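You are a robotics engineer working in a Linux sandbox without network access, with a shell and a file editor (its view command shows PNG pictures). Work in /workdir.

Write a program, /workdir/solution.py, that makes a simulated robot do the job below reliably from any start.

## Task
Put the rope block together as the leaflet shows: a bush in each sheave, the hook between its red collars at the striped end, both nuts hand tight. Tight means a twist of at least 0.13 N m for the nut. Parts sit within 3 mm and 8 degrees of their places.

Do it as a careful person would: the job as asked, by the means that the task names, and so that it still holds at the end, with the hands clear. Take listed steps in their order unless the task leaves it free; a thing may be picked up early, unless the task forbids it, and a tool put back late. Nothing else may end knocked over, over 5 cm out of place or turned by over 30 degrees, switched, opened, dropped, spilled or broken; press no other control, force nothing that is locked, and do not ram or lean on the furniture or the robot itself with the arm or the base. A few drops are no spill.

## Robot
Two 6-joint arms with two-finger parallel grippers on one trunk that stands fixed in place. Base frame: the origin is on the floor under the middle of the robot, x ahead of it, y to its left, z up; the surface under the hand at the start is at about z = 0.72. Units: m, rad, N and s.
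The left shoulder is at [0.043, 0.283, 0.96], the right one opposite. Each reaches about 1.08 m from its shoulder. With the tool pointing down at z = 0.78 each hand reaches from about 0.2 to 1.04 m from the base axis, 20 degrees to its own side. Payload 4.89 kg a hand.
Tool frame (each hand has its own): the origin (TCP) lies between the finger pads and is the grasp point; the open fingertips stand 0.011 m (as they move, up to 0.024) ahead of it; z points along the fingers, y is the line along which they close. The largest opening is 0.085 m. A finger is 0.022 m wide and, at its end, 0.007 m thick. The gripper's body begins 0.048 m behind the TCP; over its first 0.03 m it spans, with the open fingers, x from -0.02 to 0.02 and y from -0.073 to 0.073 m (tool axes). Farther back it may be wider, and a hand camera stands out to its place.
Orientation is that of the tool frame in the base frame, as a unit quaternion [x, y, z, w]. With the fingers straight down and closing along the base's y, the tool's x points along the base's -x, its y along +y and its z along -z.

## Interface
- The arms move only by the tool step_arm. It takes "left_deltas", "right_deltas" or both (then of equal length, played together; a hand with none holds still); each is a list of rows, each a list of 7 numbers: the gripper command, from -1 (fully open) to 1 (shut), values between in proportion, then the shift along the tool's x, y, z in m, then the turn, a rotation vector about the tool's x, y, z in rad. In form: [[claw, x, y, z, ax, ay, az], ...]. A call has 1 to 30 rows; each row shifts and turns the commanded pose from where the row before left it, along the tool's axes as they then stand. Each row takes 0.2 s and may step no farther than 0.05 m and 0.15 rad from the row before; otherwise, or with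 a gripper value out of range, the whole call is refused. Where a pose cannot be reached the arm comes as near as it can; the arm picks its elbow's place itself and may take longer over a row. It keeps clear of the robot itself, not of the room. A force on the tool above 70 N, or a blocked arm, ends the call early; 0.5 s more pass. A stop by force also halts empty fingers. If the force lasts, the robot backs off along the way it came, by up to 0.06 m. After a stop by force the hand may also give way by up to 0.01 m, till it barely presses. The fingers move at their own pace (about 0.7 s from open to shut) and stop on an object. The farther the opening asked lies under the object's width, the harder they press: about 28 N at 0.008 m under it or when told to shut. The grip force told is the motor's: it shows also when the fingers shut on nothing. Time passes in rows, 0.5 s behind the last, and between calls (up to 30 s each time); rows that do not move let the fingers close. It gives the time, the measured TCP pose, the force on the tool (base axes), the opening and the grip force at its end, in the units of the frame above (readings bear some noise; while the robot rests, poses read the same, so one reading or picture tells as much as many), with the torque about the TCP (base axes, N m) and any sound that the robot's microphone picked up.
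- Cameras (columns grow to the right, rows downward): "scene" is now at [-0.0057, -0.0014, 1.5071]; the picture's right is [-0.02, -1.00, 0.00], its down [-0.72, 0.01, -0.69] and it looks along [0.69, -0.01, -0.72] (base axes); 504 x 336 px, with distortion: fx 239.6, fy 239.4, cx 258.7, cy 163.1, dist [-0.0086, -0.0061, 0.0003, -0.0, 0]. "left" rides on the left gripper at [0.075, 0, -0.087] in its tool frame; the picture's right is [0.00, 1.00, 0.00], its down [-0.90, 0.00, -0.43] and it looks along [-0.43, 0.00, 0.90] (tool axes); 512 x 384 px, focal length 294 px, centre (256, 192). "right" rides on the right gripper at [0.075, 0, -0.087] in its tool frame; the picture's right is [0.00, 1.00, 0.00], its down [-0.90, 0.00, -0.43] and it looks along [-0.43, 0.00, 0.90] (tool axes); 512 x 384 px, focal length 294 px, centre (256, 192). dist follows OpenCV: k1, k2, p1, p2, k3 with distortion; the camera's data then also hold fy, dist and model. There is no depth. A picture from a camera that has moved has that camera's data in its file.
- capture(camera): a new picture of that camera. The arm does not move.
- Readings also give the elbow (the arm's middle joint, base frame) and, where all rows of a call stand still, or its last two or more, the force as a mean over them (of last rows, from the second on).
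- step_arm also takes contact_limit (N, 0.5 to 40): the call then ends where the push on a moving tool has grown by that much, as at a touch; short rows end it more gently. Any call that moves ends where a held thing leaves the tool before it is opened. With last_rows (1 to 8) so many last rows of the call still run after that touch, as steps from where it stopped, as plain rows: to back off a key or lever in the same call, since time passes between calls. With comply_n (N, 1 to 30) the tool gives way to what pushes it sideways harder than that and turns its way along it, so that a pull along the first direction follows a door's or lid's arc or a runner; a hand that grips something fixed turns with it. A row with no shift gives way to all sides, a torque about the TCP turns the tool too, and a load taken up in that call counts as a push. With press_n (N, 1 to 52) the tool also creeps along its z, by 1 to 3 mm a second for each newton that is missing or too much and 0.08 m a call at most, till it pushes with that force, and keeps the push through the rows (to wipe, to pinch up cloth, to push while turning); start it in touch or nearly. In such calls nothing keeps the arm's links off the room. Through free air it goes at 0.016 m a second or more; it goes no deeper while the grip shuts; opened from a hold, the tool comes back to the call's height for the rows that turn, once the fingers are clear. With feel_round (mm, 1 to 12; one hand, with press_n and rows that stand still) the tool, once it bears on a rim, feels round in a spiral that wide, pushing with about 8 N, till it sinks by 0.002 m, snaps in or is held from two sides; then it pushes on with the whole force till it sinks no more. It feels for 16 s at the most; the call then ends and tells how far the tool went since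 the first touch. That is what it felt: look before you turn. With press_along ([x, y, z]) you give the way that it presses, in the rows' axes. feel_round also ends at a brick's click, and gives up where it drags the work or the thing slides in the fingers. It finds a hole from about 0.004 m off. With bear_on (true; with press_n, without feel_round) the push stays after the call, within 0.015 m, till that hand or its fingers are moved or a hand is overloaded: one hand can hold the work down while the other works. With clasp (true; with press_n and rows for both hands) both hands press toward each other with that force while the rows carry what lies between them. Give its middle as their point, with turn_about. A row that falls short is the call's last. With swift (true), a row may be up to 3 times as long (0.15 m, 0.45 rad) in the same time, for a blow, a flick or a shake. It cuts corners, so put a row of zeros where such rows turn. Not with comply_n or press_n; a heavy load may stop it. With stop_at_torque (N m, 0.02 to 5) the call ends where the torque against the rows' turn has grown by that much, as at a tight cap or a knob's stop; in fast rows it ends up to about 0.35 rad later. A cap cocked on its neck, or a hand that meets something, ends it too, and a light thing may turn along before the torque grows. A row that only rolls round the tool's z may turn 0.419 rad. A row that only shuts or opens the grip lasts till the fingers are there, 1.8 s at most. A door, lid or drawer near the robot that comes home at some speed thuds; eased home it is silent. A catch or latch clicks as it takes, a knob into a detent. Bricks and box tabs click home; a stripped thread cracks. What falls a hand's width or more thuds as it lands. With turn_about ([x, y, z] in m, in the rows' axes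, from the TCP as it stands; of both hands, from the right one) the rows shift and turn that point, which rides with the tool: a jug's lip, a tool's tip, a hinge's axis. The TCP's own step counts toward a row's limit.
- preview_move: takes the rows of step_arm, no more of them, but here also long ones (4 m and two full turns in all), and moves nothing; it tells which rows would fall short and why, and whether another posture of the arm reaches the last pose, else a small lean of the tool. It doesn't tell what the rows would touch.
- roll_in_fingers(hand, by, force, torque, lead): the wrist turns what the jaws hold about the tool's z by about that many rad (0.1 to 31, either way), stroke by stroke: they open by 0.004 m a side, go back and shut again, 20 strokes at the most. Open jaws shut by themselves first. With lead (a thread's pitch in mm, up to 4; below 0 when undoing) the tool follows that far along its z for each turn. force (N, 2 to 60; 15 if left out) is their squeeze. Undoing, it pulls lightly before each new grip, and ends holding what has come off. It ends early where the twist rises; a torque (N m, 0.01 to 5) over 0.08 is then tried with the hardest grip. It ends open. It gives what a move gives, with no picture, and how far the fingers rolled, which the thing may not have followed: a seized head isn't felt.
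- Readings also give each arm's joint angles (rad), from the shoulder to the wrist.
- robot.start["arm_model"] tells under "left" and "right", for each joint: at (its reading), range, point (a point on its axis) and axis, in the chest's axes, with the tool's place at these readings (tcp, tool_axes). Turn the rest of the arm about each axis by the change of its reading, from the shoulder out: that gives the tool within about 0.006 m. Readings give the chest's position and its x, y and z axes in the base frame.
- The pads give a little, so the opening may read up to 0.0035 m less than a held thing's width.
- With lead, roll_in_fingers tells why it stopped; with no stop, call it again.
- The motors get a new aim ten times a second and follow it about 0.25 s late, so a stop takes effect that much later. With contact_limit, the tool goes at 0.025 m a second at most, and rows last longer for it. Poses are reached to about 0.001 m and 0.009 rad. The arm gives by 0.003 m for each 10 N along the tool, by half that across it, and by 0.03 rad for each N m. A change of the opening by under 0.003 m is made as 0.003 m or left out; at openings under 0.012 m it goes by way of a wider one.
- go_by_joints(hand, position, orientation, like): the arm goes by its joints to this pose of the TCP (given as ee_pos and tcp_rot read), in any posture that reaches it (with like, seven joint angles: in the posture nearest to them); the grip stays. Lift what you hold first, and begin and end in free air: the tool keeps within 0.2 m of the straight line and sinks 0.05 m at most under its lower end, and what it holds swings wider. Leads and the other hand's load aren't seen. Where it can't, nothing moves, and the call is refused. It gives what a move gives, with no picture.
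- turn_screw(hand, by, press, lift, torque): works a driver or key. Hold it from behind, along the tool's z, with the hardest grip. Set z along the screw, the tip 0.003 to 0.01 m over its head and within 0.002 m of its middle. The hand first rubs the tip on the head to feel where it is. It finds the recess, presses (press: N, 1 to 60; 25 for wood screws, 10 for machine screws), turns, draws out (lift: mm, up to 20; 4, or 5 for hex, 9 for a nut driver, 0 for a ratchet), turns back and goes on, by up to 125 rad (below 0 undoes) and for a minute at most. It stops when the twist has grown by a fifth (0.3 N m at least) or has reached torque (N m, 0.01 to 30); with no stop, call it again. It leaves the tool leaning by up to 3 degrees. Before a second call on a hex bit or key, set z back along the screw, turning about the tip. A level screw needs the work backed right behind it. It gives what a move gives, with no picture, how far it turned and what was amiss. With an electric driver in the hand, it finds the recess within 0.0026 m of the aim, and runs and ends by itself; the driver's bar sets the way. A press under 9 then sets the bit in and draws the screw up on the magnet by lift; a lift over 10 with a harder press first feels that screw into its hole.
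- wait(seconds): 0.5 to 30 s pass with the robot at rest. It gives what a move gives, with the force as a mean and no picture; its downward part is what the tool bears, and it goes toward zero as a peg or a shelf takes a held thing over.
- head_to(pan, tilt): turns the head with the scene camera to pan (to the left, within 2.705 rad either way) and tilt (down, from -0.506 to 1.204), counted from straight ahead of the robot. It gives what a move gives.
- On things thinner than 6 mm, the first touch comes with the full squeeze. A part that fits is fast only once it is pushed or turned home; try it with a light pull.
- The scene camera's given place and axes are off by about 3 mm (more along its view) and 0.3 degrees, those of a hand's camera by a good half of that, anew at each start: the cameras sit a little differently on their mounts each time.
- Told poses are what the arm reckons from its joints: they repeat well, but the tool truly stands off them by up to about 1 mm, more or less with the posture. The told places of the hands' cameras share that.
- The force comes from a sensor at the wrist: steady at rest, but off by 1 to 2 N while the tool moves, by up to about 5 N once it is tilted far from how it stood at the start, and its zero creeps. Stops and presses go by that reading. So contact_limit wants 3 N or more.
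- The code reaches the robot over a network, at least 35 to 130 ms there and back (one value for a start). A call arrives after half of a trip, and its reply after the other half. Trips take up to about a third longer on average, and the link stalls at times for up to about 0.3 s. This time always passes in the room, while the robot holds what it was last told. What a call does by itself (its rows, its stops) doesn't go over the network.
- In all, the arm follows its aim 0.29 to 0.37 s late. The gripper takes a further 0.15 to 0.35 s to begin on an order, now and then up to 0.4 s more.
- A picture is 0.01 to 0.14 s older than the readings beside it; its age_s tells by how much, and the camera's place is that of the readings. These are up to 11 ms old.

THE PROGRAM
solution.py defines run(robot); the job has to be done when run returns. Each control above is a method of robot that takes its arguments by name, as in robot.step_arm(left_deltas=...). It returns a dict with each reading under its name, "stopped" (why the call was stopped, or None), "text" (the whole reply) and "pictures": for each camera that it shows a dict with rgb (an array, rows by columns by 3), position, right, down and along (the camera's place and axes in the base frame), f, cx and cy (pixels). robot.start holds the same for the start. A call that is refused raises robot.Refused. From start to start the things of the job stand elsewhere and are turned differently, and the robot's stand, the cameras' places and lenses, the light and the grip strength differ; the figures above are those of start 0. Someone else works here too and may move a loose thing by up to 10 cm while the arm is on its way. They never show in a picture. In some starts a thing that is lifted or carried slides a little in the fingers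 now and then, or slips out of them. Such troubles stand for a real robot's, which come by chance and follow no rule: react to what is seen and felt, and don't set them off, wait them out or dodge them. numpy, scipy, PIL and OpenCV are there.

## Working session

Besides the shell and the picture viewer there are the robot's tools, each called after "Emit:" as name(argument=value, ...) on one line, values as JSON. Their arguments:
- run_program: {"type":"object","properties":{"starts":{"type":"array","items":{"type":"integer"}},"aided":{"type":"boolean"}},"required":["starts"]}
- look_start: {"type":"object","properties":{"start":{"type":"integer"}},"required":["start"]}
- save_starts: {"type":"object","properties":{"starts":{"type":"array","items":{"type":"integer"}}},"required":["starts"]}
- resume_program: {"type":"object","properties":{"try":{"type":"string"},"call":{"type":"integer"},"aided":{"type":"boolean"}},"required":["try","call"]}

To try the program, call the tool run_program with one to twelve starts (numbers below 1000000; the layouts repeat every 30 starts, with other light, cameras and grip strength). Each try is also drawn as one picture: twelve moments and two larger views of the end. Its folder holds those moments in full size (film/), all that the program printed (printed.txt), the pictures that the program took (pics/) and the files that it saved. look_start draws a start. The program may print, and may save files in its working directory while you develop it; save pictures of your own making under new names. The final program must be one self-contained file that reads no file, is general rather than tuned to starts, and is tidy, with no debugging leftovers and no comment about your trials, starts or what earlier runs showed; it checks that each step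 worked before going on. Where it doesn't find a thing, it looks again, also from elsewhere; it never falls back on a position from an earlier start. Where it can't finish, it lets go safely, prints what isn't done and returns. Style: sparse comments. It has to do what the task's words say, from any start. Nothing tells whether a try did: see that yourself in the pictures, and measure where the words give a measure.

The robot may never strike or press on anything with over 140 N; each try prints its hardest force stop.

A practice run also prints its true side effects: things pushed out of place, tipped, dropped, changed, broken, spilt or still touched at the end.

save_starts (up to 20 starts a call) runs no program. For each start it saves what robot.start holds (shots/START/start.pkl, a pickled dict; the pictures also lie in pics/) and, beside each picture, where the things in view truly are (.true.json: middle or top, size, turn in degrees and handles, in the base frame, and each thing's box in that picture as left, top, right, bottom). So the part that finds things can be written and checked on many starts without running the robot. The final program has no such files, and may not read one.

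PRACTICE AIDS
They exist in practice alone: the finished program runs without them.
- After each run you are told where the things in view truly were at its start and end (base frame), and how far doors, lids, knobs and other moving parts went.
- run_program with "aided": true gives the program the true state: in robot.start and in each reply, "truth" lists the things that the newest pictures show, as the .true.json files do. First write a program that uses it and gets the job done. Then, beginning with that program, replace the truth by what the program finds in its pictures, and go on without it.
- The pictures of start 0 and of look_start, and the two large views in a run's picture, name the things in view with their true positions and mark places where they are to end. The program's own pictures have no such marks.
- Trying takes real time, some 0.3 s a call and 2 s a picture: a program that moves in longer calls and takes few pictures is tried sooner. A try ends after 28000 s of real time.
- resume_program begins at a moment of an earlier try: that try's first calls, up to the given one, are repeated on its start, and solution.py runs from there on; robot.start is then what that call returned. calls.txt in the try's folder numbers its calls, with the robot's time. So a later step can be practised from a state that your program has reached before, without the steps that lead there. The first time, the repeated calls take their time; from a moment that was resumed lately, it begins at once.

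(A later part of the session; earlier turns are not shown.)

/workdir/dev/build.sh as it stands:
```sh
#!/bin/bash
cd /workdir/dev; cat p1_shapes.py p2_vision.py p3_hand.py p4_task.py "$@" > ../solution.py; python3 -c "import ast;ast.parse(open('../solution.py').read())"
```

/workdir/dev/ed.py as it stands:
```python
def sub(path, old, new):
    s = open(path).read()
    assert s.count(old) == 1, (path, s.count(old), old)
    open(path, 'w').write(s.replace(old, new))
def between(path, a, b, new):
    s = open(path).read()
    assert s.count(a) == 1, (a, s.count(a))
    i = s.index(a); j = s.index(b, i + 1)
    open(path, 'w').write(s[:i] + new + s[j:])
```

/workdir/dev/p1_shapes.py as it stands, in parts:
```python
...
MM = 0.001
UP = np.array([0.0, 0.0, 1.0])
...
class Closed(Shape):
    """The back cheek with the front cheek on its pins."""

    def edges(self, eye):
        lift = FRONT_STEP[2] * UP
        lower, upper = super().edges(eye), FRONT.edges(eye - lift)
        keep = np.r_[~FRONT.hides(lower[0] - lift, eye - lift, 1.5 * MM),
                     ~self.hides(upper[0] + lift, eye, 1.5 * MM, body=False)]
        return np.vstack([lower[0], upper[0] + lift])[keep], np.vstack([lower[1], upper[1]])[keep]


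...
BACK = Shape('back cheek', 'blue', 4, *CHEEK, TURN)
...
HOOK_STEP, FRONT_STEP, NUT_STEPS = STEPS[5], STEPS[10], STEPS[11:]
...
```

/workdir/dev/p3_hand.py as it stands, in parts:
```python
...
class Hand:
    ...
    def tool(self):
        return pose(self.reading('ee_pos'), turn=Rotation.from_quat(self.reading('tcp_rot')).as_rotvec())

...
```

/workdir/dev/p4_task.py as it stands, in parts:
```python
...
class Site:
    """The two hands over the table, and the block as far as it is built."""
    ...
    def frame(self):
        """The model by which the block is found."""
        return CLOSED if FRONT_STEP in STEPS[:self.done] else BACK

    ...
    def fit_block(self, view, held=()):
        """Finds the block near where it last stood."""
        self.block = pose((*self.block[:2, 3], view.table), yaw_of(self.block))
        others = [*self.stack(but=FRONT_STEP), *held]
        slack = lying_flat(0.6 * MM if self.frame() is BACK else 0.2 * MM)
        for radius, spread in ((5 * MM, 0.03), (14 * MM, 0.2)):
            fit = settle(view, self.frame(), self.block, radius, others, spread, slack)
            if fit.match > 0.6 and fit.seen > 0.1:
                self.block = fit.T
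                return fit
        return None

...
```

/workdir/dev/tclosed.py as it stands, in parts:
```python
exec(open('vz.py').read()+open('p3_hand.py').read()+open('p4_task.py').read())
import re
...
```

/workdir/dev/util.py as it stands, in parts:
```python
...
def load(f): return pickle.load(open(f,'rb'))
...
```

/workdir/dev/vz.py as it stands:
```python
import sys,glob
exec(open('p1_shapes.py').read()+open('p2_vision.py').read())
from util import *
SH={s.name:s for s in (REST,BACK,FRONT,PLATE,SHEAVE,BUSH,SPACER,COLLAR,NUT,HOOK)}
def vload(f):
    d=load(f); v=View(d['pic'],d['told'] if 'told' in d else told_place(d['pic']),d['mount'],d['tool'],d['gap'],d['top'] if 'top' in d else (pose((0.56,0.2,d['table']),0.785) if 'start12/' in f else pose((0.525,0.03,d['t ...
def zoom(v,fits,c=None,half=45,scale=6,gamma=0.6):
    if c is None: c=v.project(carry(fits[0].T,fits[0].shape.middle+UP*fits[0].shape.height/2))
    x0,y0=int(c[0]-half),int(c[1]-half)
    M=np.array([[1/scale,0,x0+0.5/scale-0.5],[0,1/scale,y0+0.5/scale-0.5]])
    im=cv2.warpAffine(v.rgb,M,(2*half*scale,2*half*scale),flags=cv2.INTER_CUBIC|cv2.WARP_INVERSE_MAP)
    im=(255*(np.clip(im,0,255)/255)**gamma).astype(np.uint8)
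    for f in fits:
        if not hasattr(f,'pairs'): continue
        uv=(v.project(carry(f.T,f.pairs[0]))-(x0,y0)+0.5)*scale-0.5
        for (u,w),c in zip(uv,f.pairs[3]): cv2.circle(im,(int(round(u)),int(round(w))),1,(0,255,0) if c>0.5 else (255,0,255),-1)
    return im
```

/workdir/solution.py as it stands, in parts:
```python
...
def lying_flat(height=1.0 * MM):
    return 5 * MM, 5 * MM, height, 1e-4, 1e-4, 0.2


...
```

View /tmp/z.png

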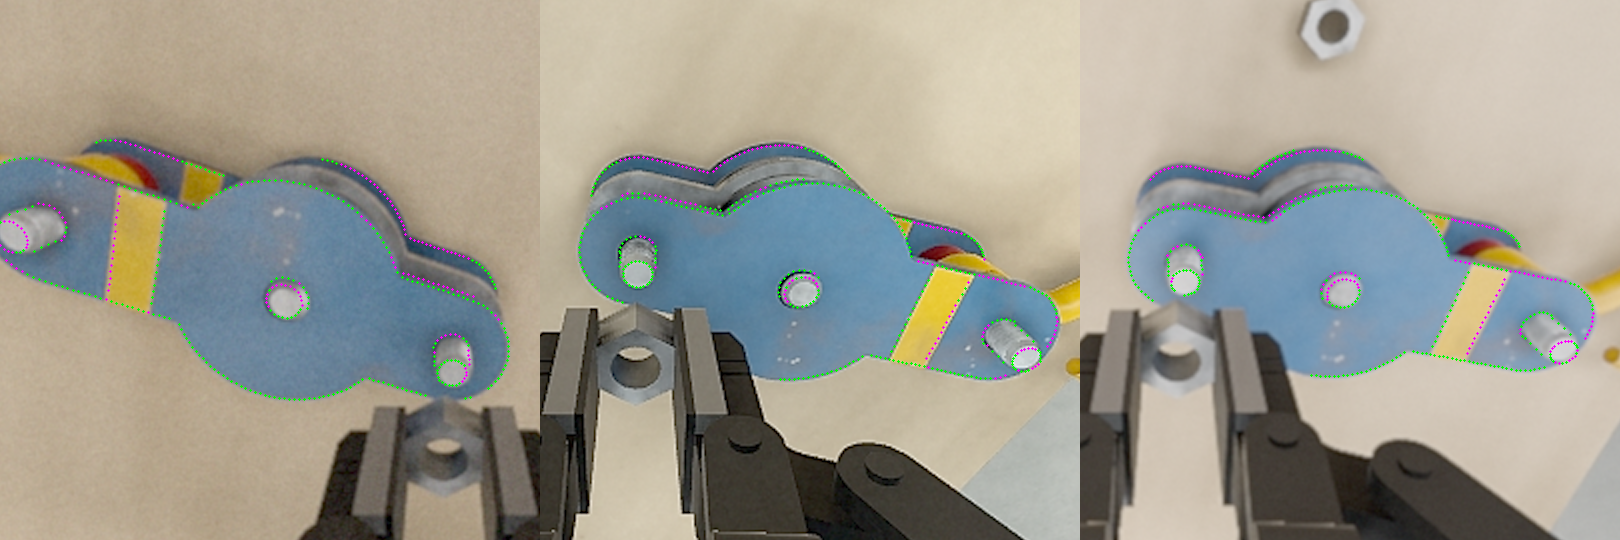

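```bash
cd /workdir/dev && cat > t1.py <<'E'
src=open('vz.py').read().replace("open('p1_shapes.py').read()","open('p1_shapes.py').read().replace('lift = FRONT_STEP[2] * UP','lift = LIFT * UP')")
exec(src+open('p3_hand.py').read()+open('p4_task.py').read())
V=[]
for run in (1,2,3,4,5,6,7,8,9,10,13):
  for f in sorted(glob.glob('../runs/017_start%d/v*.pkl'%run))[-30:]:
    d=load(f)
    if d['done']>=11: V.append((run,d,vload(f)))
for LIFT in (0.042,0.0425,0.043,0.0435):
  R={11:[],12:[],13:[]}
  for run,d,v in V:
    s=Site.__new__(Site); s.block=d['block']; s.done=d['done']
    held=[(SH[d['load'][0]],v.tool@d['load'][1])] if d['load'] else []
    fit=s.fit_block(v,held)
    if fit and fit.seen>0.5: R[d['done']].append(fit.match)
  print(LIFT,[(k,len(r),np.round(np.percentile(r,(0,10,50)),2)) for k,r in R.items()])
E
python3 t1.py
```

```text
0.042 [(11, 39, array([0.61, 0.66, 0.88])), (12, 53, array([0.64, 0.73, 0.86])), (13, 85, array([0.66, 0.72, 0.79]))]
0.0425 [(11, 40, array([0.66, 0.7 , 0.89])), (12, 53, array([0.67, 0.75, 0.89])), (13, 85, array([0.69, 0.74, 0.8 ]))]
0.043 [(11, 40, array([0.73, 0.76, 0.89])), (12, 54, array([0.69, 0.77, 0.9 ])), (13, 85, array([0.61, 0.74, 0.82]))]
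0.0435 [(11, 40, array([0.77, 0.81, 0.89])), (12, 54, array([0.7 , 0.77, 0.91])), (13, 85, array([0.63, 0.72, 0.82]))]
```

```bash
cd /workdir/dev && python3 - <<'E'
from ed import *
sub('p1_shapes.py',"lift = FRONT_STEP[2] * UP","lift = (FRONT_STEP[2] + MM) * UP")
sub('p1_shapes.py','"""The back cheek with the front cheek on its pins."""','"""The back cheek with the front cheek lying loosely on its pins."""')
sub('p4_task.py','''        slack = lying_flat(0.6 * MM if self.frame() is BACK else 0.2 * MM)
''','''        rise, match, seen = (0.6 * MM, 0.6, 0.1) if self.frame() is BACK else (0.2 * MM, 0.52, 0.25)
''')
sub('p4_task.py',"others, spread, slack)\n            if fit.match > 0.6 and fit.seen > 0.1:","others, spread, lying_flat(rise))\n            if fit.match > match and fit.seen > seen:")
E
./build.sh dbg.py; python3 -m pyflakes ../solution.py 2>/dev/null | head
```

```text
(no output)
```

Emit:
run_program(starts=[12,14], aided=true)

```text
start 12: the program ran to its end; ended at 1102 s after 493 calls; force stops 0; side effects: none; picture: runs/025_start12/film.png
truly, at the start (base frame, m): back cheek middle [0.716, 0.325, 0.75], turned -43.0 degrees; middle plate middle [0.505, 0.539, 0.736], turned -81.0 degrees; front cheek middle [0.607, 0.536, 0.736], turned -81.0 degrees; sheave middle [0.6, 0.261, 0.728], turned 145.0 degrees; bronze bush middle [0.728, 0.081, 0.728], turned -75.0 degrees; long spacer middle [0.941, 0.336, 0.728], turned 104.0 degrees; hook collar middle [0.709, 0.157, 0.726], turned -36.0 degrees; sheave middle [0.466, 0.416, 0.728], turned -55.0 degrees; bronze bush middle [0.831, 0.13, 0.728], turned -62.0 degrees; hook collar middle [0.86, 0.158, 0.726], turned -48.0 degrees; hook middle [0.886, 0.246, 0.727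], turned -24.0 degrees; nut middle [0.804, 0.088, 0.725], turned -79.0 degrees; nut middle [0.822, 0.018, 0.725], turned -22.0 degrees; plate rest middle [0.556, 0.537, 0.727], turned -81.0 degrees
truly, at the end (base frame, m): back cheek middle [0.716, 0.325, 0.75], turned -44.0 degrees; middle plate middle [0.698, 0.342, 0.743], turned -44.0 degrees; front cheek middle [0.716, 0.325, 0.764], turned -44.0 degrees; sheave middle [0.71, 0.331, 0.732], turned 101.0 degrees; hook collar middle [0.757, 0.285, 0.73], turned -61.0 degrees; sheave middle [0.71, 0.331, 0.753], turned -114.0 degrees; hook middle [0.789, 0.257, 0.743], turned -43.0 degrees; nut middle [0.674, 0.365, 0.771], turned -45.0 degrees; nut middle [0.758, 0.285, 0.771], turned 10.0 degrees; plate rest middle [0.554, 0.537, 0.727], turned -80.0 degrees
[206] shift spacer
[333] Looking again: the nut is not where it was.
The rope block is put together and both nuts are hand tight.
[493] END done 13

start 14: the program ran to its end; ended at 1202 s after 505 calls; force stops 0; side effects: none; picture: runs/025_start14/film.png
truly, at the start (base frame, m): back cheek middle [0.698, 0.043, 0.75], turned -63.0 degrees; middle plate middle [0.73, 0.304, 0.736], turned -62.0 degrees; front cheek middle [0.828, 0.333, 0.736], turned -62.0 degrees; sheave middle [0.617, 0.178, 0.728], turned 69.0 degrees; bronze bush middle [0.571, -0.131, 0.728], turned -89.0 degrees; long spacer middle [0.637, -0.08, 0.728], turned -26.0 degrees; hook collar middle [0.709, -0.127, 0.726], turned -108.0 degrees; sheave middle [0.607, 0.315, 0.728], turned -118.0 degrees; bronze bush middle [0.615, -0.182, 0.728], turned -94.0 degrees; long spacer middle [0.719, -0.34, 0.728], turned 107.0 degrees; hook collar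 middle [0.688, -0.197, 0.726], turned -99.0 degrees; hook middle [0.793, -0.173, 0.727], turned 87.0 degrees; nut middle [0.593, -0.297, 0.725], turned -81.0 degrees; nut middle [0.725, -0.237, 0.725], turned -123.0 degrees; plate rest middle [0.779, 0.318, 0.727], turned -62.0 degrees
truly, at the end (base frame, m): back cheek middle [0.698, 0.043, 0.75], turned -64.0 degrees; middle plate middle [0.687, 0.066, 0.743], turned -64.0 degrees; front cheek middle [0.698, 0.044, 0.764], turned -64.0 degrees; hook middle [0.744, -0.046, 0.743], turned -62.0 degrees; nut middle [0.723, -0.009, 0.771], turned -89.0 degrees; plate rest middle [0.779, 0.318, 0.727], turned -62.0 degrees; stove leg middle [0.677, 0.845, 0.808], turned -90.0 degrees
[320] Looking again: the front cheek has slid in the fingers.
The rope block is put together and both nuts are hand tight.
[505] END done 13
```

View /workdir/runs/025_start12/film.png

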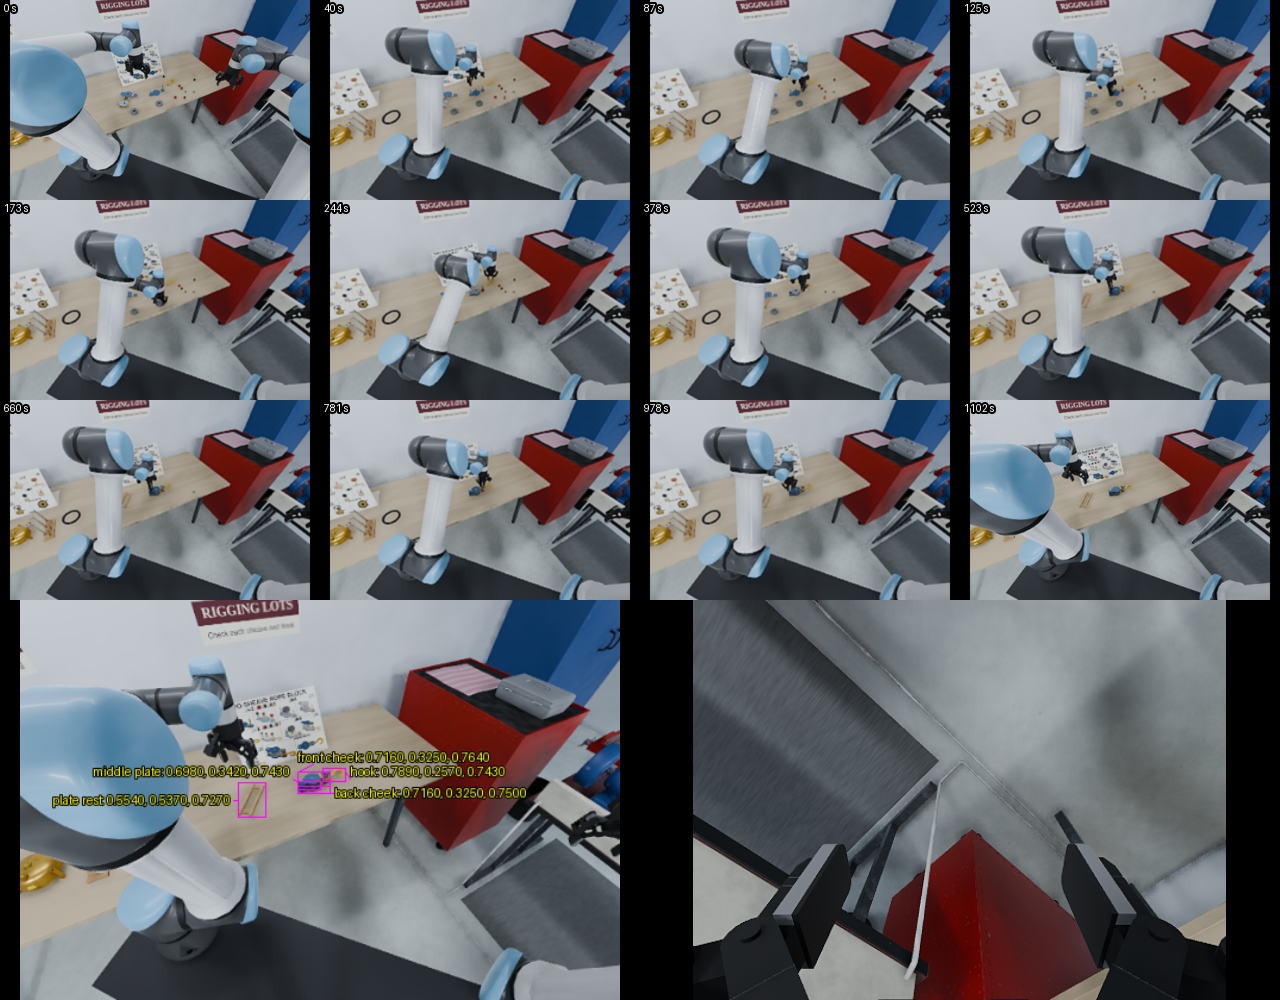

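```bash
cd /workdir/runs; grep -c rub 025_start1{2,4}/log.txt; grep -n "survey\|calibrated\|TROUBLE\|rub\|shift" 025_start12/log.txt | cut -c1-220; sed -n '/shift spacer/,+12p' 025_start12/log.txt | cut -c1-200;  grep -n "survey\|calibrated\|TROUBLE\|rub\|shift" 025_start14/log.txt | cut -c1-220; grep -B4 -A3 "nut is not where" 025_start12/log.txt | cut -c1-200
```

```text
025_start12/log.txt:1
025_start14/log.txt:4
1:[17 27s] survey () top [0.55 0.2 ] 45.00000000000001 missing [] []
7:[27 43s] calibrated left True table 720.0 [ 0.13 -0.24  0.37]
9:[30 52s] calibrated right False table 720.0 [0. 0. 0.]
11:[32 54s] calibrated right False table 720.0 [0. 0. 0.]
150:[206 304s] shift spacer
234:[318 468s]   rub front cheek 1.0 [-0.2  0.1 -1.6] [-0.9, -0.6, -1.3]
245:[333 486s] TROUBLE the nut is not where it was
[206 304s] shift spacer
[206 304s] take spacer left [987.  40. 720.] twist -0 spare 0.013
[208 307s]   refit spacer m0.97 s1.00 c0.97 at [989.   39.9 720. ] -0.0 err [ 0.  -0.1  0.5] tilt 0
[211 313s]   lower False left 0.3 xy [ 0.04 -0.11] [0.1, 0.2, 0.3]
[212 313s]   refit spacer m0.96 s1.00 c0.95 at [989.8  39.7 720. ] -0.0 err [ 0.8 -0.3  0.5] tilt 0
[213 314s]   lower False left -0.6 xy [0.14 0.19] [0.0, -0.1, -0.1]
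[215 316s]   refit spacer m0.83 s0.51 c0.91 at [989.5  39.3 720. ] -0.0 err [ 0.5  0.3 -0.5] tilt 0
[215 316s]   gap 0.018
[218 325s]   lower False left -0.6 xy [0.27 0.01] [-0.2, 0.5, -0.1]
[219 327s]   lower False left 1.0 xy [0.37 0.01] [0.7, -0.4, 2.0]
[221 330s] take spacer left [646. 208. 720.] twist 0 spare 0.291
[224 333s]   refit spacer m0.95 s1.00 c1.00 at [646.  209.2 720. ] 7.6 err [0.  0.2 0.5] tilt 0
[227 339s]   lower False left -0.0 xy [-0.05 -0.01] [-0.2, 0.0, 0.7]
1:[18 30s] survey () top [0.53 0.08] 0.0 missing [] []
7:[29 50s] calibrated left True table 719.8 [-0.74  1.09 -2.44]
13:[40 71s] calibrated right True table 720.1 [-0.41  1.52  1.58]
148:[209 343s]   rub collar 1.0 [ 0.  -0.3  0.9] [-1.4, -0.3, 0.0]
205:[284 463s]   rub sheave 1.0 [ 0.1  0.4 -1.6] [-0.4, -0.5, -2.2]
226:[312 507s]   rub front cheek 1.0 [-0.2  0.  -0.7] [-0.3, -0.4, -0.8]
232:[320 516s] TROUBLE the front cheek has slid in the fingers
252:[345 560s]   rub front cheek 1.0 [-0.7  0.  -1.5] [-1.2, -1.2, -2.3]
[327 477s] === step 11 nut
[327 477s] take nut left [804.  88. 720.] twist 27 spare 0.096
[329 480s]   refit nut m0.99 s1.00 c1.00 at [804.   88.5 720. ] -18.3 err [-0.   0.5  0.5] tilt 0 dyaw 0.7
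[332 486s]   lower False left 0.2 xy [ 0.07 -0.03] [0.3, -0.2, 0.1]
[333 486s] TROUBLE the nut is not where it was
[333 486s]   refit nut m0.01 s0.91 c0.00 at [811.5  81.7 720. ] -48.6 err [-10.5  63.7   0.5] tilt 0 dyaw -26.6
[333 486s]   gap 0.0308
[337 490s] === step 11 nut
```

Emit:
run_program(starts=[15,16,18,19,20,21,23,24,25,26,27,28], aided=true)

```text
start 15: the program ran to its end; ended at 1411 s after 616 calls; force stops 0; side effects: none; picture: runs/026_start15/film.png
truly, at the start (base frame, m): back cheek middle [0.732, 0.011, 0.75], turned 166.0 degrees; middle plate middle [0.75, 0.317, 0.736], turned -123.0 degrees; front cheek middle [0.822, 0.246, 0.736], turned -123.0 degrees; sheave middle [0.591, 0.176, 0.728], turned -94.0 degrees; bronze bush middle [0.67, -0.16, 0.728], turned 14.0 degrees; long spacer middle [0.619, 0.062, 0.728], turned -60.0 degrees; hook collar middle [0.715, -0.106, 0.726], turned -80.0 degrees; sheave middle [0.603, 0.355, 0.728], turned -68.0 degrees; bronze bush middle [0.568, -0.169, 0.728], turned -8.0 degrees; long spacer middle [0.588, 0.109, 0.728], turned 128.0 degrees; hook collar middle [0.624, -0.086, 0.726], turned -104.0 degrees; hook middle [0.829, -0.189, 0.727], turned -59.0 degrees; nut middle [0.744, -0.27, 0.725], turned -101.0 degrees; nut middle [0.721, -0.207, 0.725], turned -92.0 degrees; plate rest middle [0.786, 0.281, 0.727], turned -123.0 degrees
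truly, at the end (base frame, m): back cheek middle [0.733, 0.009, 0.75], turned 164.0 degrees; middle plate middle [0.757, 0.003, 0.743], turned 164.0 degrees; front cheek middle [0.732, 0.01, 0.764], turned 165.0 degrees; hook middle [0.635, 0.034, 0.743], turned 166.0 degrees; stove leg middle [0.677, 0.845, 0.808], turned -90.0 degrees
[72] Looking again: the spacer is not where it was.
[136] Looking again: the sheave slipped out of the fingers.
[151] Looking again: the sheave slipped out of the fingers.
[167] Looking again: the sheave slipped out of the fingers.
[273] Looking again: the hook has slid in the fingers.
[292] Looking again: the hook slipped out of the fingers.
The rope block is put together and both nuts are hand tight.
[616] END done 13

start 16: the program ran to its end; ended at 1122 s after 480 calls; force stops 0; side effects: none; picture: runs/026_start16/film.png
truly, at the start (base frame, m): back cheek middle [0.82, 0.073, 0.75], turned 169.0 degrees; middle plate middle [0.745, 0.327, 0.736], turned -80.0 degrees; front cheek middle [0.847, 0.325, 0.736], turned -80.0 degrees; sheave middle [0.729, 0.182, 0.728], turned 126.0 degrees; bronze bush middle [0.623, -0.061, 0.728], turned -97.0 degrees; long spacer middle [0.602, -0.01, 0.728], turned 123.0 degrees; hook collar middle [0.777, -0.176, 0.726], turned -70.0 degrees; sheave middle [0.624, 0.154, 0.728], turned -114.0 degrees; bronze bush middle [0.617, -0.118, 0.728], turned -59.0 degrees; long spacer middle [0.577, 0.069, 0.728], turned 78.0 degrees; hook collar middle [0.829, -0.193, 0.726], turned -110.0 degrees; hook middle [0.85, -0.083, 0.727], turned -86.0 degrees; nut middle [0.58, -0.216, 0.725], turned -60.0 degrees; nut middle [0.689, -0.299, 0.725], turned -64.0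 degrees; plate rest middle [0.796, 0.325, 0.727], turned -80.0 degrees
truly, at the end (base frame, m): back cheek middle [0.819, 0.073, 0.75], turned 168.0 degrees; middle plate middle [0.843, 0.068, 0.743], turned 168.0 degrees; front cheek middle [0.818, 0.074, 0.764], turned 169.0 degrees; sheave middle [0.827, 0.072, 0.753], turned 130.0 degrees; hook collar middle [0.762, 0.085, 0.73], turned -98.0 degrees; sheave middle [0.827, 0.072, 0.732], turned -110.0 degrees; hook middle [0.72, 0.092, 0.743], turned 169.0 degrees; nut middle [0.762, 0.085, 0.771], turned -23.0 degrees; stove leg middle [0.677, 0.845, 0.808], turned -90.0 degrees; plate rest middle [0.796, 0.325, 0.727], turned -80.0 degrees
The rope block is put together and both nuts are hand tight.
[480] END done 13

start 18: the program ran to its end; ended at 1114 s after 474 calls; force stops 0; side effects: none; picture: runs/026_start18/film.png
truly, at the start (base frame, m): back cheek middle [0.659, 0.071, 0.75], turned -12.0 degrees; middle plate middle [0.742, 0.249, 0.736], turned -82.0 degrees; front cheek middle [0.844, 0.243, 0.736], turned -82.0 degrees; sheave middle [0.643, 0.288, 0.728], turned -49.0 degrees; bronze bush middle [0.666, -0.153, 0.728], turned -86.0 degrees; long spacer middle [0.79, -0.236, 0.728], turned -39.0 degrees; hook collar middle [0.642, -0.048, 0.726], turned -92.0 degrees; sheave middle [0.715, 0.385, 0.728], turned -93.0 degrees; bronze bush middle [0.699, -0.087, 0.728], turned -79.0 degrees; long spacer middle [0.726, -0.28, 0.728], turned 31.0 degrees; hook collar middle [0.72, -0.157, 0.726], turned -93.0 degrees; hook middle [0.821, -0.006, 0.727], turned -80.0 degrees; nut middle [0.626, -0.196, 0.725], turned -110.0 degrees; nut middle [0.774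, -0.186, 0.725], turned -78.0 degrees; plate rest middle [0.793, 0.245, 0.727], turned -82.0 degrees
truly, at the end (base frame, m): back cheek middle [0.658, 0.071, 0.75], turned -12.0 degrees; middle plate middle [0.634, 0.077, 0.743], turned -11.0 degrees; front cheek middle [0.659, 0.071, 0.764], turned -12.0 degrees; hook middle [0.757, 0.052, 0.743], turned -12.0 degrees; nut middle [0.715, 0.059, 0.771], turned -69.0 degrees; nut middle [0.602, 0.083, 0.771], turned -19.0 degrees
The rope block is put together and both nuts are hand tight.
[474] END done 13

start 19: the program ran to its end; ended at 1167 s after 506 calls; force stops 0; side effects: none; picture: runs/026_start19/film.png
truly, at the start (base frame, m): back cheek middle [0.71, 0.083, 0.75], turned 1.0 degrees; middle plate middle [0.711, 0.319, 0.736], turned -118.0 degrees; front cheek middle [0.79, 0.254, 0.736], turned -118.0 degrees; sheave middle [0.598, 0.232, 0.728], turned 78.0 degrees; bronze bush middle [0.723, -0.063, 0.728], turned -75.0 degrees; long spacer middle [0.912, -0.207, 0.728], turned -6.0 degrees; hook collar middle [0.671, -0.106, 0.726], turned -91.0 degrees; sheave middle [0.608, 0.372, 0.728], turned -103.0 degrees; bronze bush middle [0.618, -0.117, 0.728], turned -115.0 degrees; long spacer middle [0.64, 0.006, 0.728], turned -40.0 degrees; hook collar middle [0.727, -0.2, 0.726], turned -111.0 degrees; hook middle [0.811, -0.184, 0.727], turned -70.0 degrees; nut middle [0.601, -0.206, 0.725], turned -120.0 degrees; nut middle [0.663, -0.231, 0.725], turned -82.0 degrees; plate rest middle [0.75, 0.286, 0.727], turned -118.0 degrees
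truly, at the end (base frame, m): back cheek middle [0.71, 0.083, 0.75], turned 2.0 degrees; middle plate middle [0.685, 0.082, 0.743], turned 2.0 degrees; front cheek middle [0.711, 0.082, 0.764], turned 2.0 degrees; hook middle [0.811, 0.087, 0.743], turned 2.0 degrees; nut middle [0.768, 0.084, 0.771], turned -65.0 degrees; nut middle [0.652, 0.081, 0.771], turned -21.0 degrees; plate rest middle [0.748, 0.287, 0.727], turned -118.0 degrees; stove leg middle [0.677, 0.845, 0.808], turned -90.0 degrees
[170] shift hook
[193] Looking again: the hook is not where it was.
The rope block is put together and both nuts are hand tight.
[506] END done 13

start 20: the program ran to its end; ended at 1169 s after 483 calls; force stops 0; side effects: none; picture: runs/026_start20/film.png
truly, at the start (base frame, m): back cheek middle [0.667, 0.036, 0.75], turned 1.0 degrees; middle plate middle [0.717, 0.282, 0.736], turned -62.0 degrees; front cheek middle [0.815, 0.311, 0.736], turned -62.0 degrees; sheave middle [0.719, 0.139, 0.728], turned -14.0 degrees; bronze bush middle [0.663, -0.089, 0.728], turned -109.0 degrees; long spacer middle [0.808, 0.117, 0.728], turned -118.0 degrees; hook collar middle [0.657, -0.042, 0.726], turned -105.0 degrees; sheave middle [0.596, 0.31, 0.728], turned -122.0 degrees; bronze bush middle [0.589, -0.048, 0.728], turned -71.0 degrees; long spacer middle [0.753, -0.182, 0.728], turned 16.0 degrees; hook collar middle [0.724, -0.055, 0.726], turned -70.0 degrees; hook middle [0.836, -0.029, 0.727], turned -109.0 degrees; nut middle [0.623, -0.13, 0.725], turned 82.0 degrees; nut middle [0.732, -0.1, 0.725], turned -108.0 degrees; plate rest middle [0.766, 0.296, 0.727], turned -62.0 degrees
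truly, at the end (base frame, m): back cheek middle [0.668, 0.035, 0.75], turned 0.0 degrees; middle plate middle [0.644, 0.034, 0.743], turned 0.0 degrees; front cheek middle [0.668, 0.034, 0.764], turned 0.0 degrees; sheave middle [0.66, 0.035, 0.732], turned 1.0 degrees; sheave middle [0.66, 0.035, 0.753], turned -123.0 degrees; hook middle [0.768, 0.037, 0.743], turned 2.0 degrees; nut middle [0.726, 0.034, 0.771], turned 155.0 degrees; nut middle [0.61, 0.035, 0.771], turned -75.0 degrees; plate rest middle [0.768, 0.296, 0.727], turned -62.0 degrees
The rope block is put together and both nuts are hand tight.
[483] END done 13

start 21: the program ran to its end; ended at 1377 s after 566 calls; force stops 0; side effects: none; picture: runs/026_start21/film.png
truly, at the start (base frame, m): back cheek middle [0.716, 0.164, 0.75], turned 52.0 degrees; middle plate middle [0.712, 0.412, 0.736], turned -90.0 degrees; front cheek middle [0.813, 0.393, 0.736], turned -90.0 degrees; sheave middle [0.586, 0.35, 0.728], turned -84.0 degrees; bronze bush middle [0.711, -0.111, 0.728], turned -86.0 degrees; long spacer middle [0.573, 0.218, 0.728], turned -146.0 degrees; hook collar middle [0.757, -0.05, 0.726], turned -124.0 degrees; sheave middle [0.604, 0.43, 0.728], turned -97.0 degrees; bronze bush middle [0.64, -0.032, 0.728], turned -100.0 degrees; long spacer middle [0.59, -0.122, 0.728], turned 74.0 degrees; hook collar middle [0.667, 0.026, 0.726], turned -62.0 degrees; hook middle [0.855, -0.116, 0.727], turned 171.0 degrees; nut middle [0.629, -0.177, 0.725], turned -75.0 degrees; nut middle [0.742, -0.159, 0.725], turned -82.0 degrees; plate rest middle [0.763, 0.401, 0.727], turned -90.0 degrees
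truly, at the end (base frame, m): back cheek middle [0.716, 0.166, 0.75], turned 53.0 degrees; middle plate middle [0.701, 0.146, 0.743], turned 53.0 degrees; front cheek middle [0.717, 0.166, 0.764], turned 53.0 degrees; hook middle [0.776, 0.247, 0.743], turned 53.0 degrees; nut middle [0.752, 0.212, 0.771], turned 124.0 degrees; cash box middle [0.56, -0.87, 0.986], turned 0.0 degrees; plate rest middle [0.763, 0.401, 0.727], turned -90.0 degrees; cash box lid middle [0.56, -0.872, 1.036], turned to -0.0 degrees (shut 0.0, open 105.0)
truly, parts that move: cash box lid turns from 0 (shut) to 105 (open) degrees: -0 at the start, -0 to -0 on the way, -0 at the end
[169] shift hook
[179] Looking again: the hook slipped out of the fingers.
[184] shift hook
[195] Looking again: the hook slipped out of the fingers.
[212] Looking again: the hook has slid in the fingers.
[461]    ['heard: thud']
[461] Looking again: the nut slipped out of the fingers.
The rope block is put together and both nuts are hand tight.
[566] END done 13

start 23: the program ran to its end; ended at 1233 s after 536 calls; force stops 0; side effects: none; picture: runs/026_start23/film.png
truly, at the start (base frame, m): back cheek middle [0.782, 0.072, 0.75], turned -65.0 degrees; middle plate middle [0.755, 0.3, 0.736], turned -102.0 degrees; front cheek middle [0.848, 0.26, 0.736], turned -102.0 degrees; sheave middle [0.646, 0.136, 0.728], turned -174.0 degrees; bronze bush middle [0.588, -0.01, 0.728], turned -121.0 degrees; long spacer middle [0.653, -0.101, 0.728], turned 137.0 degrees; hook collar middle [0.691, -0.055, 0.726], turned -93.0 degrees; sheave middle [0.615, 0.257, 0.728], turned -77.0 degrees; bronze bush middle [0.618, -0.187, 0.728], turned -116.0 degrees; long spacer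 middle [0.682, 0.001, 0.728], turned 109.0 degrees; hook collar middle [0.699, -0.105, 0.726], turned -98.0 degrees; hook middle [0.798, -0.124, 0.727], turned -77.0 degrees; nut middle [0.711, -0.22, 0.725], turned -90.0 degrees; nut middle [0.691, -0.273, 0.725], turned -55.0 degrees; plate rest middle [0.801, 0.279, 0.727], turned -102.0 degrees
truly, at the end (base frame, m): back cheek middle [0.781, 0.071, 0.75], turned -66.0 degrees; middle plate middle [0.771, 0.094, 0.743], turned -65.0 degrees; front cheek middle [0.782, 0.071, 0.764], turned -66.0 degrees; sheave middle [0.778, 0.078, 0.753], turned -142.0 degrees; hook collar middle [0.805, 0.019, 0.73], turned -119.0 degrees; hook middle [0.825, -0.019, 0.743], turned -64.0 degrees; nut middle [0.757, 0.124, 0.771], turned -4.0 degrees; stove leg middle [0.677, 0.845, 0.808], turned -90.0 degrees
[149] Looking again: the middle plate has slid in the fingers.
[219] Looking again: the collar is not where it was.
[370] Looking again: the nut slipped out of the fingers.
The rope block is put together and both nuts are hand tight.
[536] END done 13

start 24: the program ran to its end; ended at 1227 s after 500 calls; force stops 0; side effects: none; picture: runs/026_start24/film.png
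truly, at the start (base frame, m): back cheek middle [0.734, -0.038, 0.75], turned 57.0 degrees; middle plate middle [0.734, 0.311, 0.736], turned -121.0 degrees; front cheek middle [0.809, 0.243, 0.736], turned -121.0 degrees; sheave middle [0.627, 0.098, 0.728], turned -158.0 degrees; bronze bush middle [0.582, -0.051, 0.728], turned 161.0 degrees; long spacer middle [0.659, -0.358, 0.728], turned -117.0 degrees; hook collar middle [0.646, -0.171, 0.726], turned -104.0 degrees; sheave middle [0.73, 0.097, 0.728], turned 97.0 degrees; bronze bush middle [0.657, -0.222, 0.728], turned -134.0 degrees; long spacer middle [0.596, 0.021, 0.728], turned 9.0 degrees; hook collar middle [0.653, -0.268, 0.726], turned -68.0 degrees; hook middle [0.803, -0.264, 0.727], turned -73.0 degrees; nut middle [0.591, -0.236, 0.725], turned -59.0 degrees; nut middle [0.719, -0.285, 0.725], turned -116.0 degrees; plate rest middle [0.771, 0.276, 0.727], turned -121.0 degrees
truly, at the end (base frame, m): back cheek middle [0.734, -0.039, 0.75], turned 57.0 degrees; middle plate middle [0.721, -0.06, 0.743], turned 57.0 degrees; front cheek middle [0.734, -0.039, 0.764], turned 57.0 degrees; sheave middle [0.729, -0.046, 0.753], turned -131.0 degrees; sheave middle [0.73, -0.045, 0.732], turned 124.0 degrees; long spacer middle [0.703, -0.087, 0.732], turned 51.0 degrees; hook middle [0.786, 0.047, 0.743], turned 60.0 degrees; nut middle [0.702, -0.087, 0.771], turned -22.0 degrees; stove leg middle [0.677, 0.795, 0.808], turned -90.0 degrees; pan ring middle [0.785, 0.645, 0.724], turned -90.0 degrees; plate rest middle [0.771, 0.276, 0.727], turned -121.0 degrees
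[70] Looking again: the spacer is not where it was.
[311] Looking again: the front cheek has slid in the fingers.
The rope block is put together and both nuts are hand tight.
[500] END done 13

start 25: the program ran to its end; ended at 1114 s after 486 calls; force stops 0; side effects: none; picture: runs/026_start25/film.png
truly, at the start (base frame, m): back cheek middle [0.695, -0.079, 0.75], turned 11.0 degrees; middle plate middle [0.732, 0.144, 0.736], turned -68.0 degrees; front cheek middle [0.833, 0.162, 0.736], turned -68.0 degrees; sheave middle [0.627, 0.179, 0.728], turned -65.0 degrees; bronze bush middle [0.589, -0.161, 0.728], turned -76.0 degrees; long spacer middle [0.758, 0.03, 0.728], turned -54.0 degrees; hook collar middle [0.738, -0.183, 0.726], turned -96.0 degrees; sheave middle [0.679, 0.318, 0.728], turned -56.0 degrees; bronze bush middle [0.642, -0.223, 0.728], turned -173.0 degrees; long spacer middle [0.867, -0.059, 0.728], turned 143.0 degrees; hook collar middle [0.694, -0.225, 0.726], turned -107.0 degrees; hook middle [0.812, -0.207, 0.727], turned -89.0 degrees; nut middle [0.626, -0.335, 0.725], turned -65.0 degrees; nut middle [0.667, -0.344, 0.725], turned -33.0 degrees; plate rest middle [0.783, 0.152, 0.727], turned -68.0 degrees; leaflet middle [1.018, 0.107, 0.853], turned -88.0 degrees
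truly, at the end (base frame, m): back cheek middle [0.695, -0.08, 0.75], turned 10.0 degrees; middle plate middle [0.671, -0.085, 0.743], turned 10.0 degrees; front cheek middle [0.695, -0.081, 0.764], turned 10.0 degrees; sheave middle [0.687, -0.082, 0.732], turned -84.0 degrees; sheave middle [0.687, -0.081, 0.753], turned -47.0 degrees; hook collar middle [0.752, -0.07, 0.73], turned -97.0 degrees; hook middle [0.794, -0.062, 0.743], turned 9.0 degrees; stove leg middle [0.677, 0.795, 0.808], turned -90.0 degrees; pan ring middle [0.785, 0.645, 0.724], turned -90.0 degrees
[121] Looking again: the sheave is not where it was.
The rope block is put together and both nuts are hand tight.
[486] END done 13

start 26: the program ran to its end; ended at 1110 s after 484 calls; force stops 0; side effects: none; picture: runs/026_start26/film.png
truly, at the start (base frame, m): back cheek middle [0.696, -0.055, 0.75], turned -152.0 degrees; middle plate middle [0.753, 0.181, 0.736], turned -110.0 degrees; front cheek middle [0.84, 0.128, 0.736], turned -110.0 degrees; sheave middle [0.645, 0.132, 0.728], turned -125.0 degrees; bronze bush middle [0.591, -0.173, 0.728], turned -74.0 degrees; long spacer middle [0.579, -0.091, 0.728], turned 46.0 degrees; hook collar middle [0.778, -0.18, 0.726], turned -113.0 degrees; sheave middle [0.603, 0.324, 0.728], turned -99.0 degrees; bronze bush middle [0.672, -0.169, 0.728], turned -104.0 degrees; long spacer middle [0.612, -0.347, 0.728], turned -39.0 degrees; hook collar middle [0.79, -0.238, 0.726], turned -91.0 degrees; hook middle [0.866, -0.163, 0.727], turned -100.0 degrees; nut middle [0.604, -0.303, 0.725], turned -63.0 degrees; nut middle [0.777, -0.314, 0.725], turned -85.0 degrees; plate rest middle [0.796, 0.154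, 0.727], turned -110.0 degrees
truly, at the end (base frame, m): back cheek middle [0.696, -0.056, 0.75], turned -153.0 degrees; middle plate middle [0.718, -0.044, 0.743], turned -153.0 degrees; front cheek middle [0.696, -0.056, 0.764], turned -153.0 degrees; hook middle [0.608, -0.103, 0.743], turned -152.0 degrees; stove leg middle [0.677, 0.795, 0.808], turned -90.0 degrees; pan ring middle [0.785, 0.645, 0.724], turned -90.0 degrees
The rope block is put together and both nuts are hand tight.
[484] END done 13

start 27: the program ran to its end; ended at 1211 s after 514 calls; force stops 0; side effects: none; picture: runs/026_start27/film.png
truly, at the start (base frame, m): back cheek middle [0.648, -0.01, 0.75], turned -109.0 degrees; middle plate middle [0.758, 0.353, 0.736], turned -119.0 degrees; front cheek middle [0.836, 0.287, 0.736], turned -119.0 degrees; sheave middle [0.65, 0.134, 0.728], turned -75.0 degrees; bronze bush middle [0.653, -0.187, 0.728], turned -92.0 degrees; long spacer middle [0.756, -0.058, 0.728], turned 179.0 degrees; hook collar middle [0.841, -0.084, 0.726], turned -70.0 degrees; sheave middle [0.62, 0.301, 0.728], turned -87.0 degrees; bronze bush middle [0.579, -0.201, 0.728], turned -76.0 degrees; long spacer middle [0.717, -0.299, 0.728], turned 158.0 degrees; hook collar middle [0.695, -0.196, 0.726], turned -97.0 degrees; hook middle [0.817, -0.174, 0.727], turned 19.0 degrees; nut middle [0.76, -0.258, 0.725], turned -75.0 degrees; nut middle [0.603, -0.275, 0.725], turned -73.0 degrees; plate rest middle [0.796, 0.319, 0.727], turned -119.0 degrees
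truly, at the end (base frame, m): back cheek middle [0.643, -0.015, 0.75], turned -112.0 degrees; middle plate middle [0.653, 0.008, 0.743], turned -112.0 degrees; front cheek middle [0.643, -0.015, 0.764], turned -112.0 degrees; sheave middle [0.646, -0.008, 0.732], turned -37.0 degrees; sheave middle [0.647, -0.007, 0.753], turned 147.0 degrees; hook middle [0.609, -0.109, 0.743], turned -108.0 degrees; nut middle [0.621, -0.069, 0.771], turned -32.0 degrees; stove leg middle [0.677, 0.845, 0.808], turned -90.0 degrees; plate rest middle [0.796, 0.319, 0.727], turned -119.0 degrees
[278] Looking again: the sheave is not where it was.
The rope block is put together and both nuts are hand tight.
[514] END done 13

start 28: the program ran to its end; ended at 1135 s after 471 calls; force stops 0; side effects: none; picture: runs/026_start28/film.png
truly, at the start (base frame, m): back cheek middle [0.697, -0.008, 0.75], turned 1.0 degrees; middle plate middle [0.683, 0.104, 0.736], turned -62.0 degrees; front cheek middle [0.781, 0.134, 0.736], turned -62.0 degrees; sheave middle [0.643, -0.092, 0.728], turned 13.0 degrees; bronze bush middle [0.58, -0.303, 0.728], turned -77.0 degrees; long spacer middle [0.83, -0.136, 0.728], turned -154.0 degrees; hook collar middle [0.608, -0.169, 0.726], turned -52.0 degrees; sheave middle [0.588, 0.256, 0.728], turned -89.0 degrees; bronze bush middle [0.653, -0.292, 0.728], turned -175.0 degrees; long spacer middle [0.584, -0.435, 0.728], turned -123.0 degrees; hook collar middle [0.658, -0.171, 0.726], turned -67.0 degrees; hook middle [0.783, -0.258, 0.727], turned -93.0 degrees; nut middle [0.632, -0.4, 0.725], turned -82.0 degrees; nut middle [0.673, -0.385, 0.725], turned -94.0 degrees; plate rest middle [0.732, 0.118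, 0.727], turned -62.0 degrees; leaflet middle [1.004, -0.018, 0.853], turned -86.0 degrees
truly, at the end (base frame, m): back cheek middle [0.697, -0.009, 0.75], turned 1.0 degrees; middle plate middle [0.672, -0.01, 0.743], turned 1.0 degrees; front cheek middle [0.697, -0.009, 0.764], turned 1.0 degrees; hook middle [0.797, -0.007, 0.743], turned 0.0 degrees; stove leg middle [0.627, 0.745, 0.808], turned -90.0 degrees; stove leg middle [0.682, 0.745, 0.808], turned -90.0 degrees; pan ring middle [0.735, 0.595, 0.724], turned -90.0 degrees; stove leg middle [0.737, 0.745, 0.808], turned -90.0 degrees; leg holder middle [0.685, 0.73, 0.738], turned -90.0 degrees
The rope block is put together and both nuts are hand tight.
[471] END done 13
```

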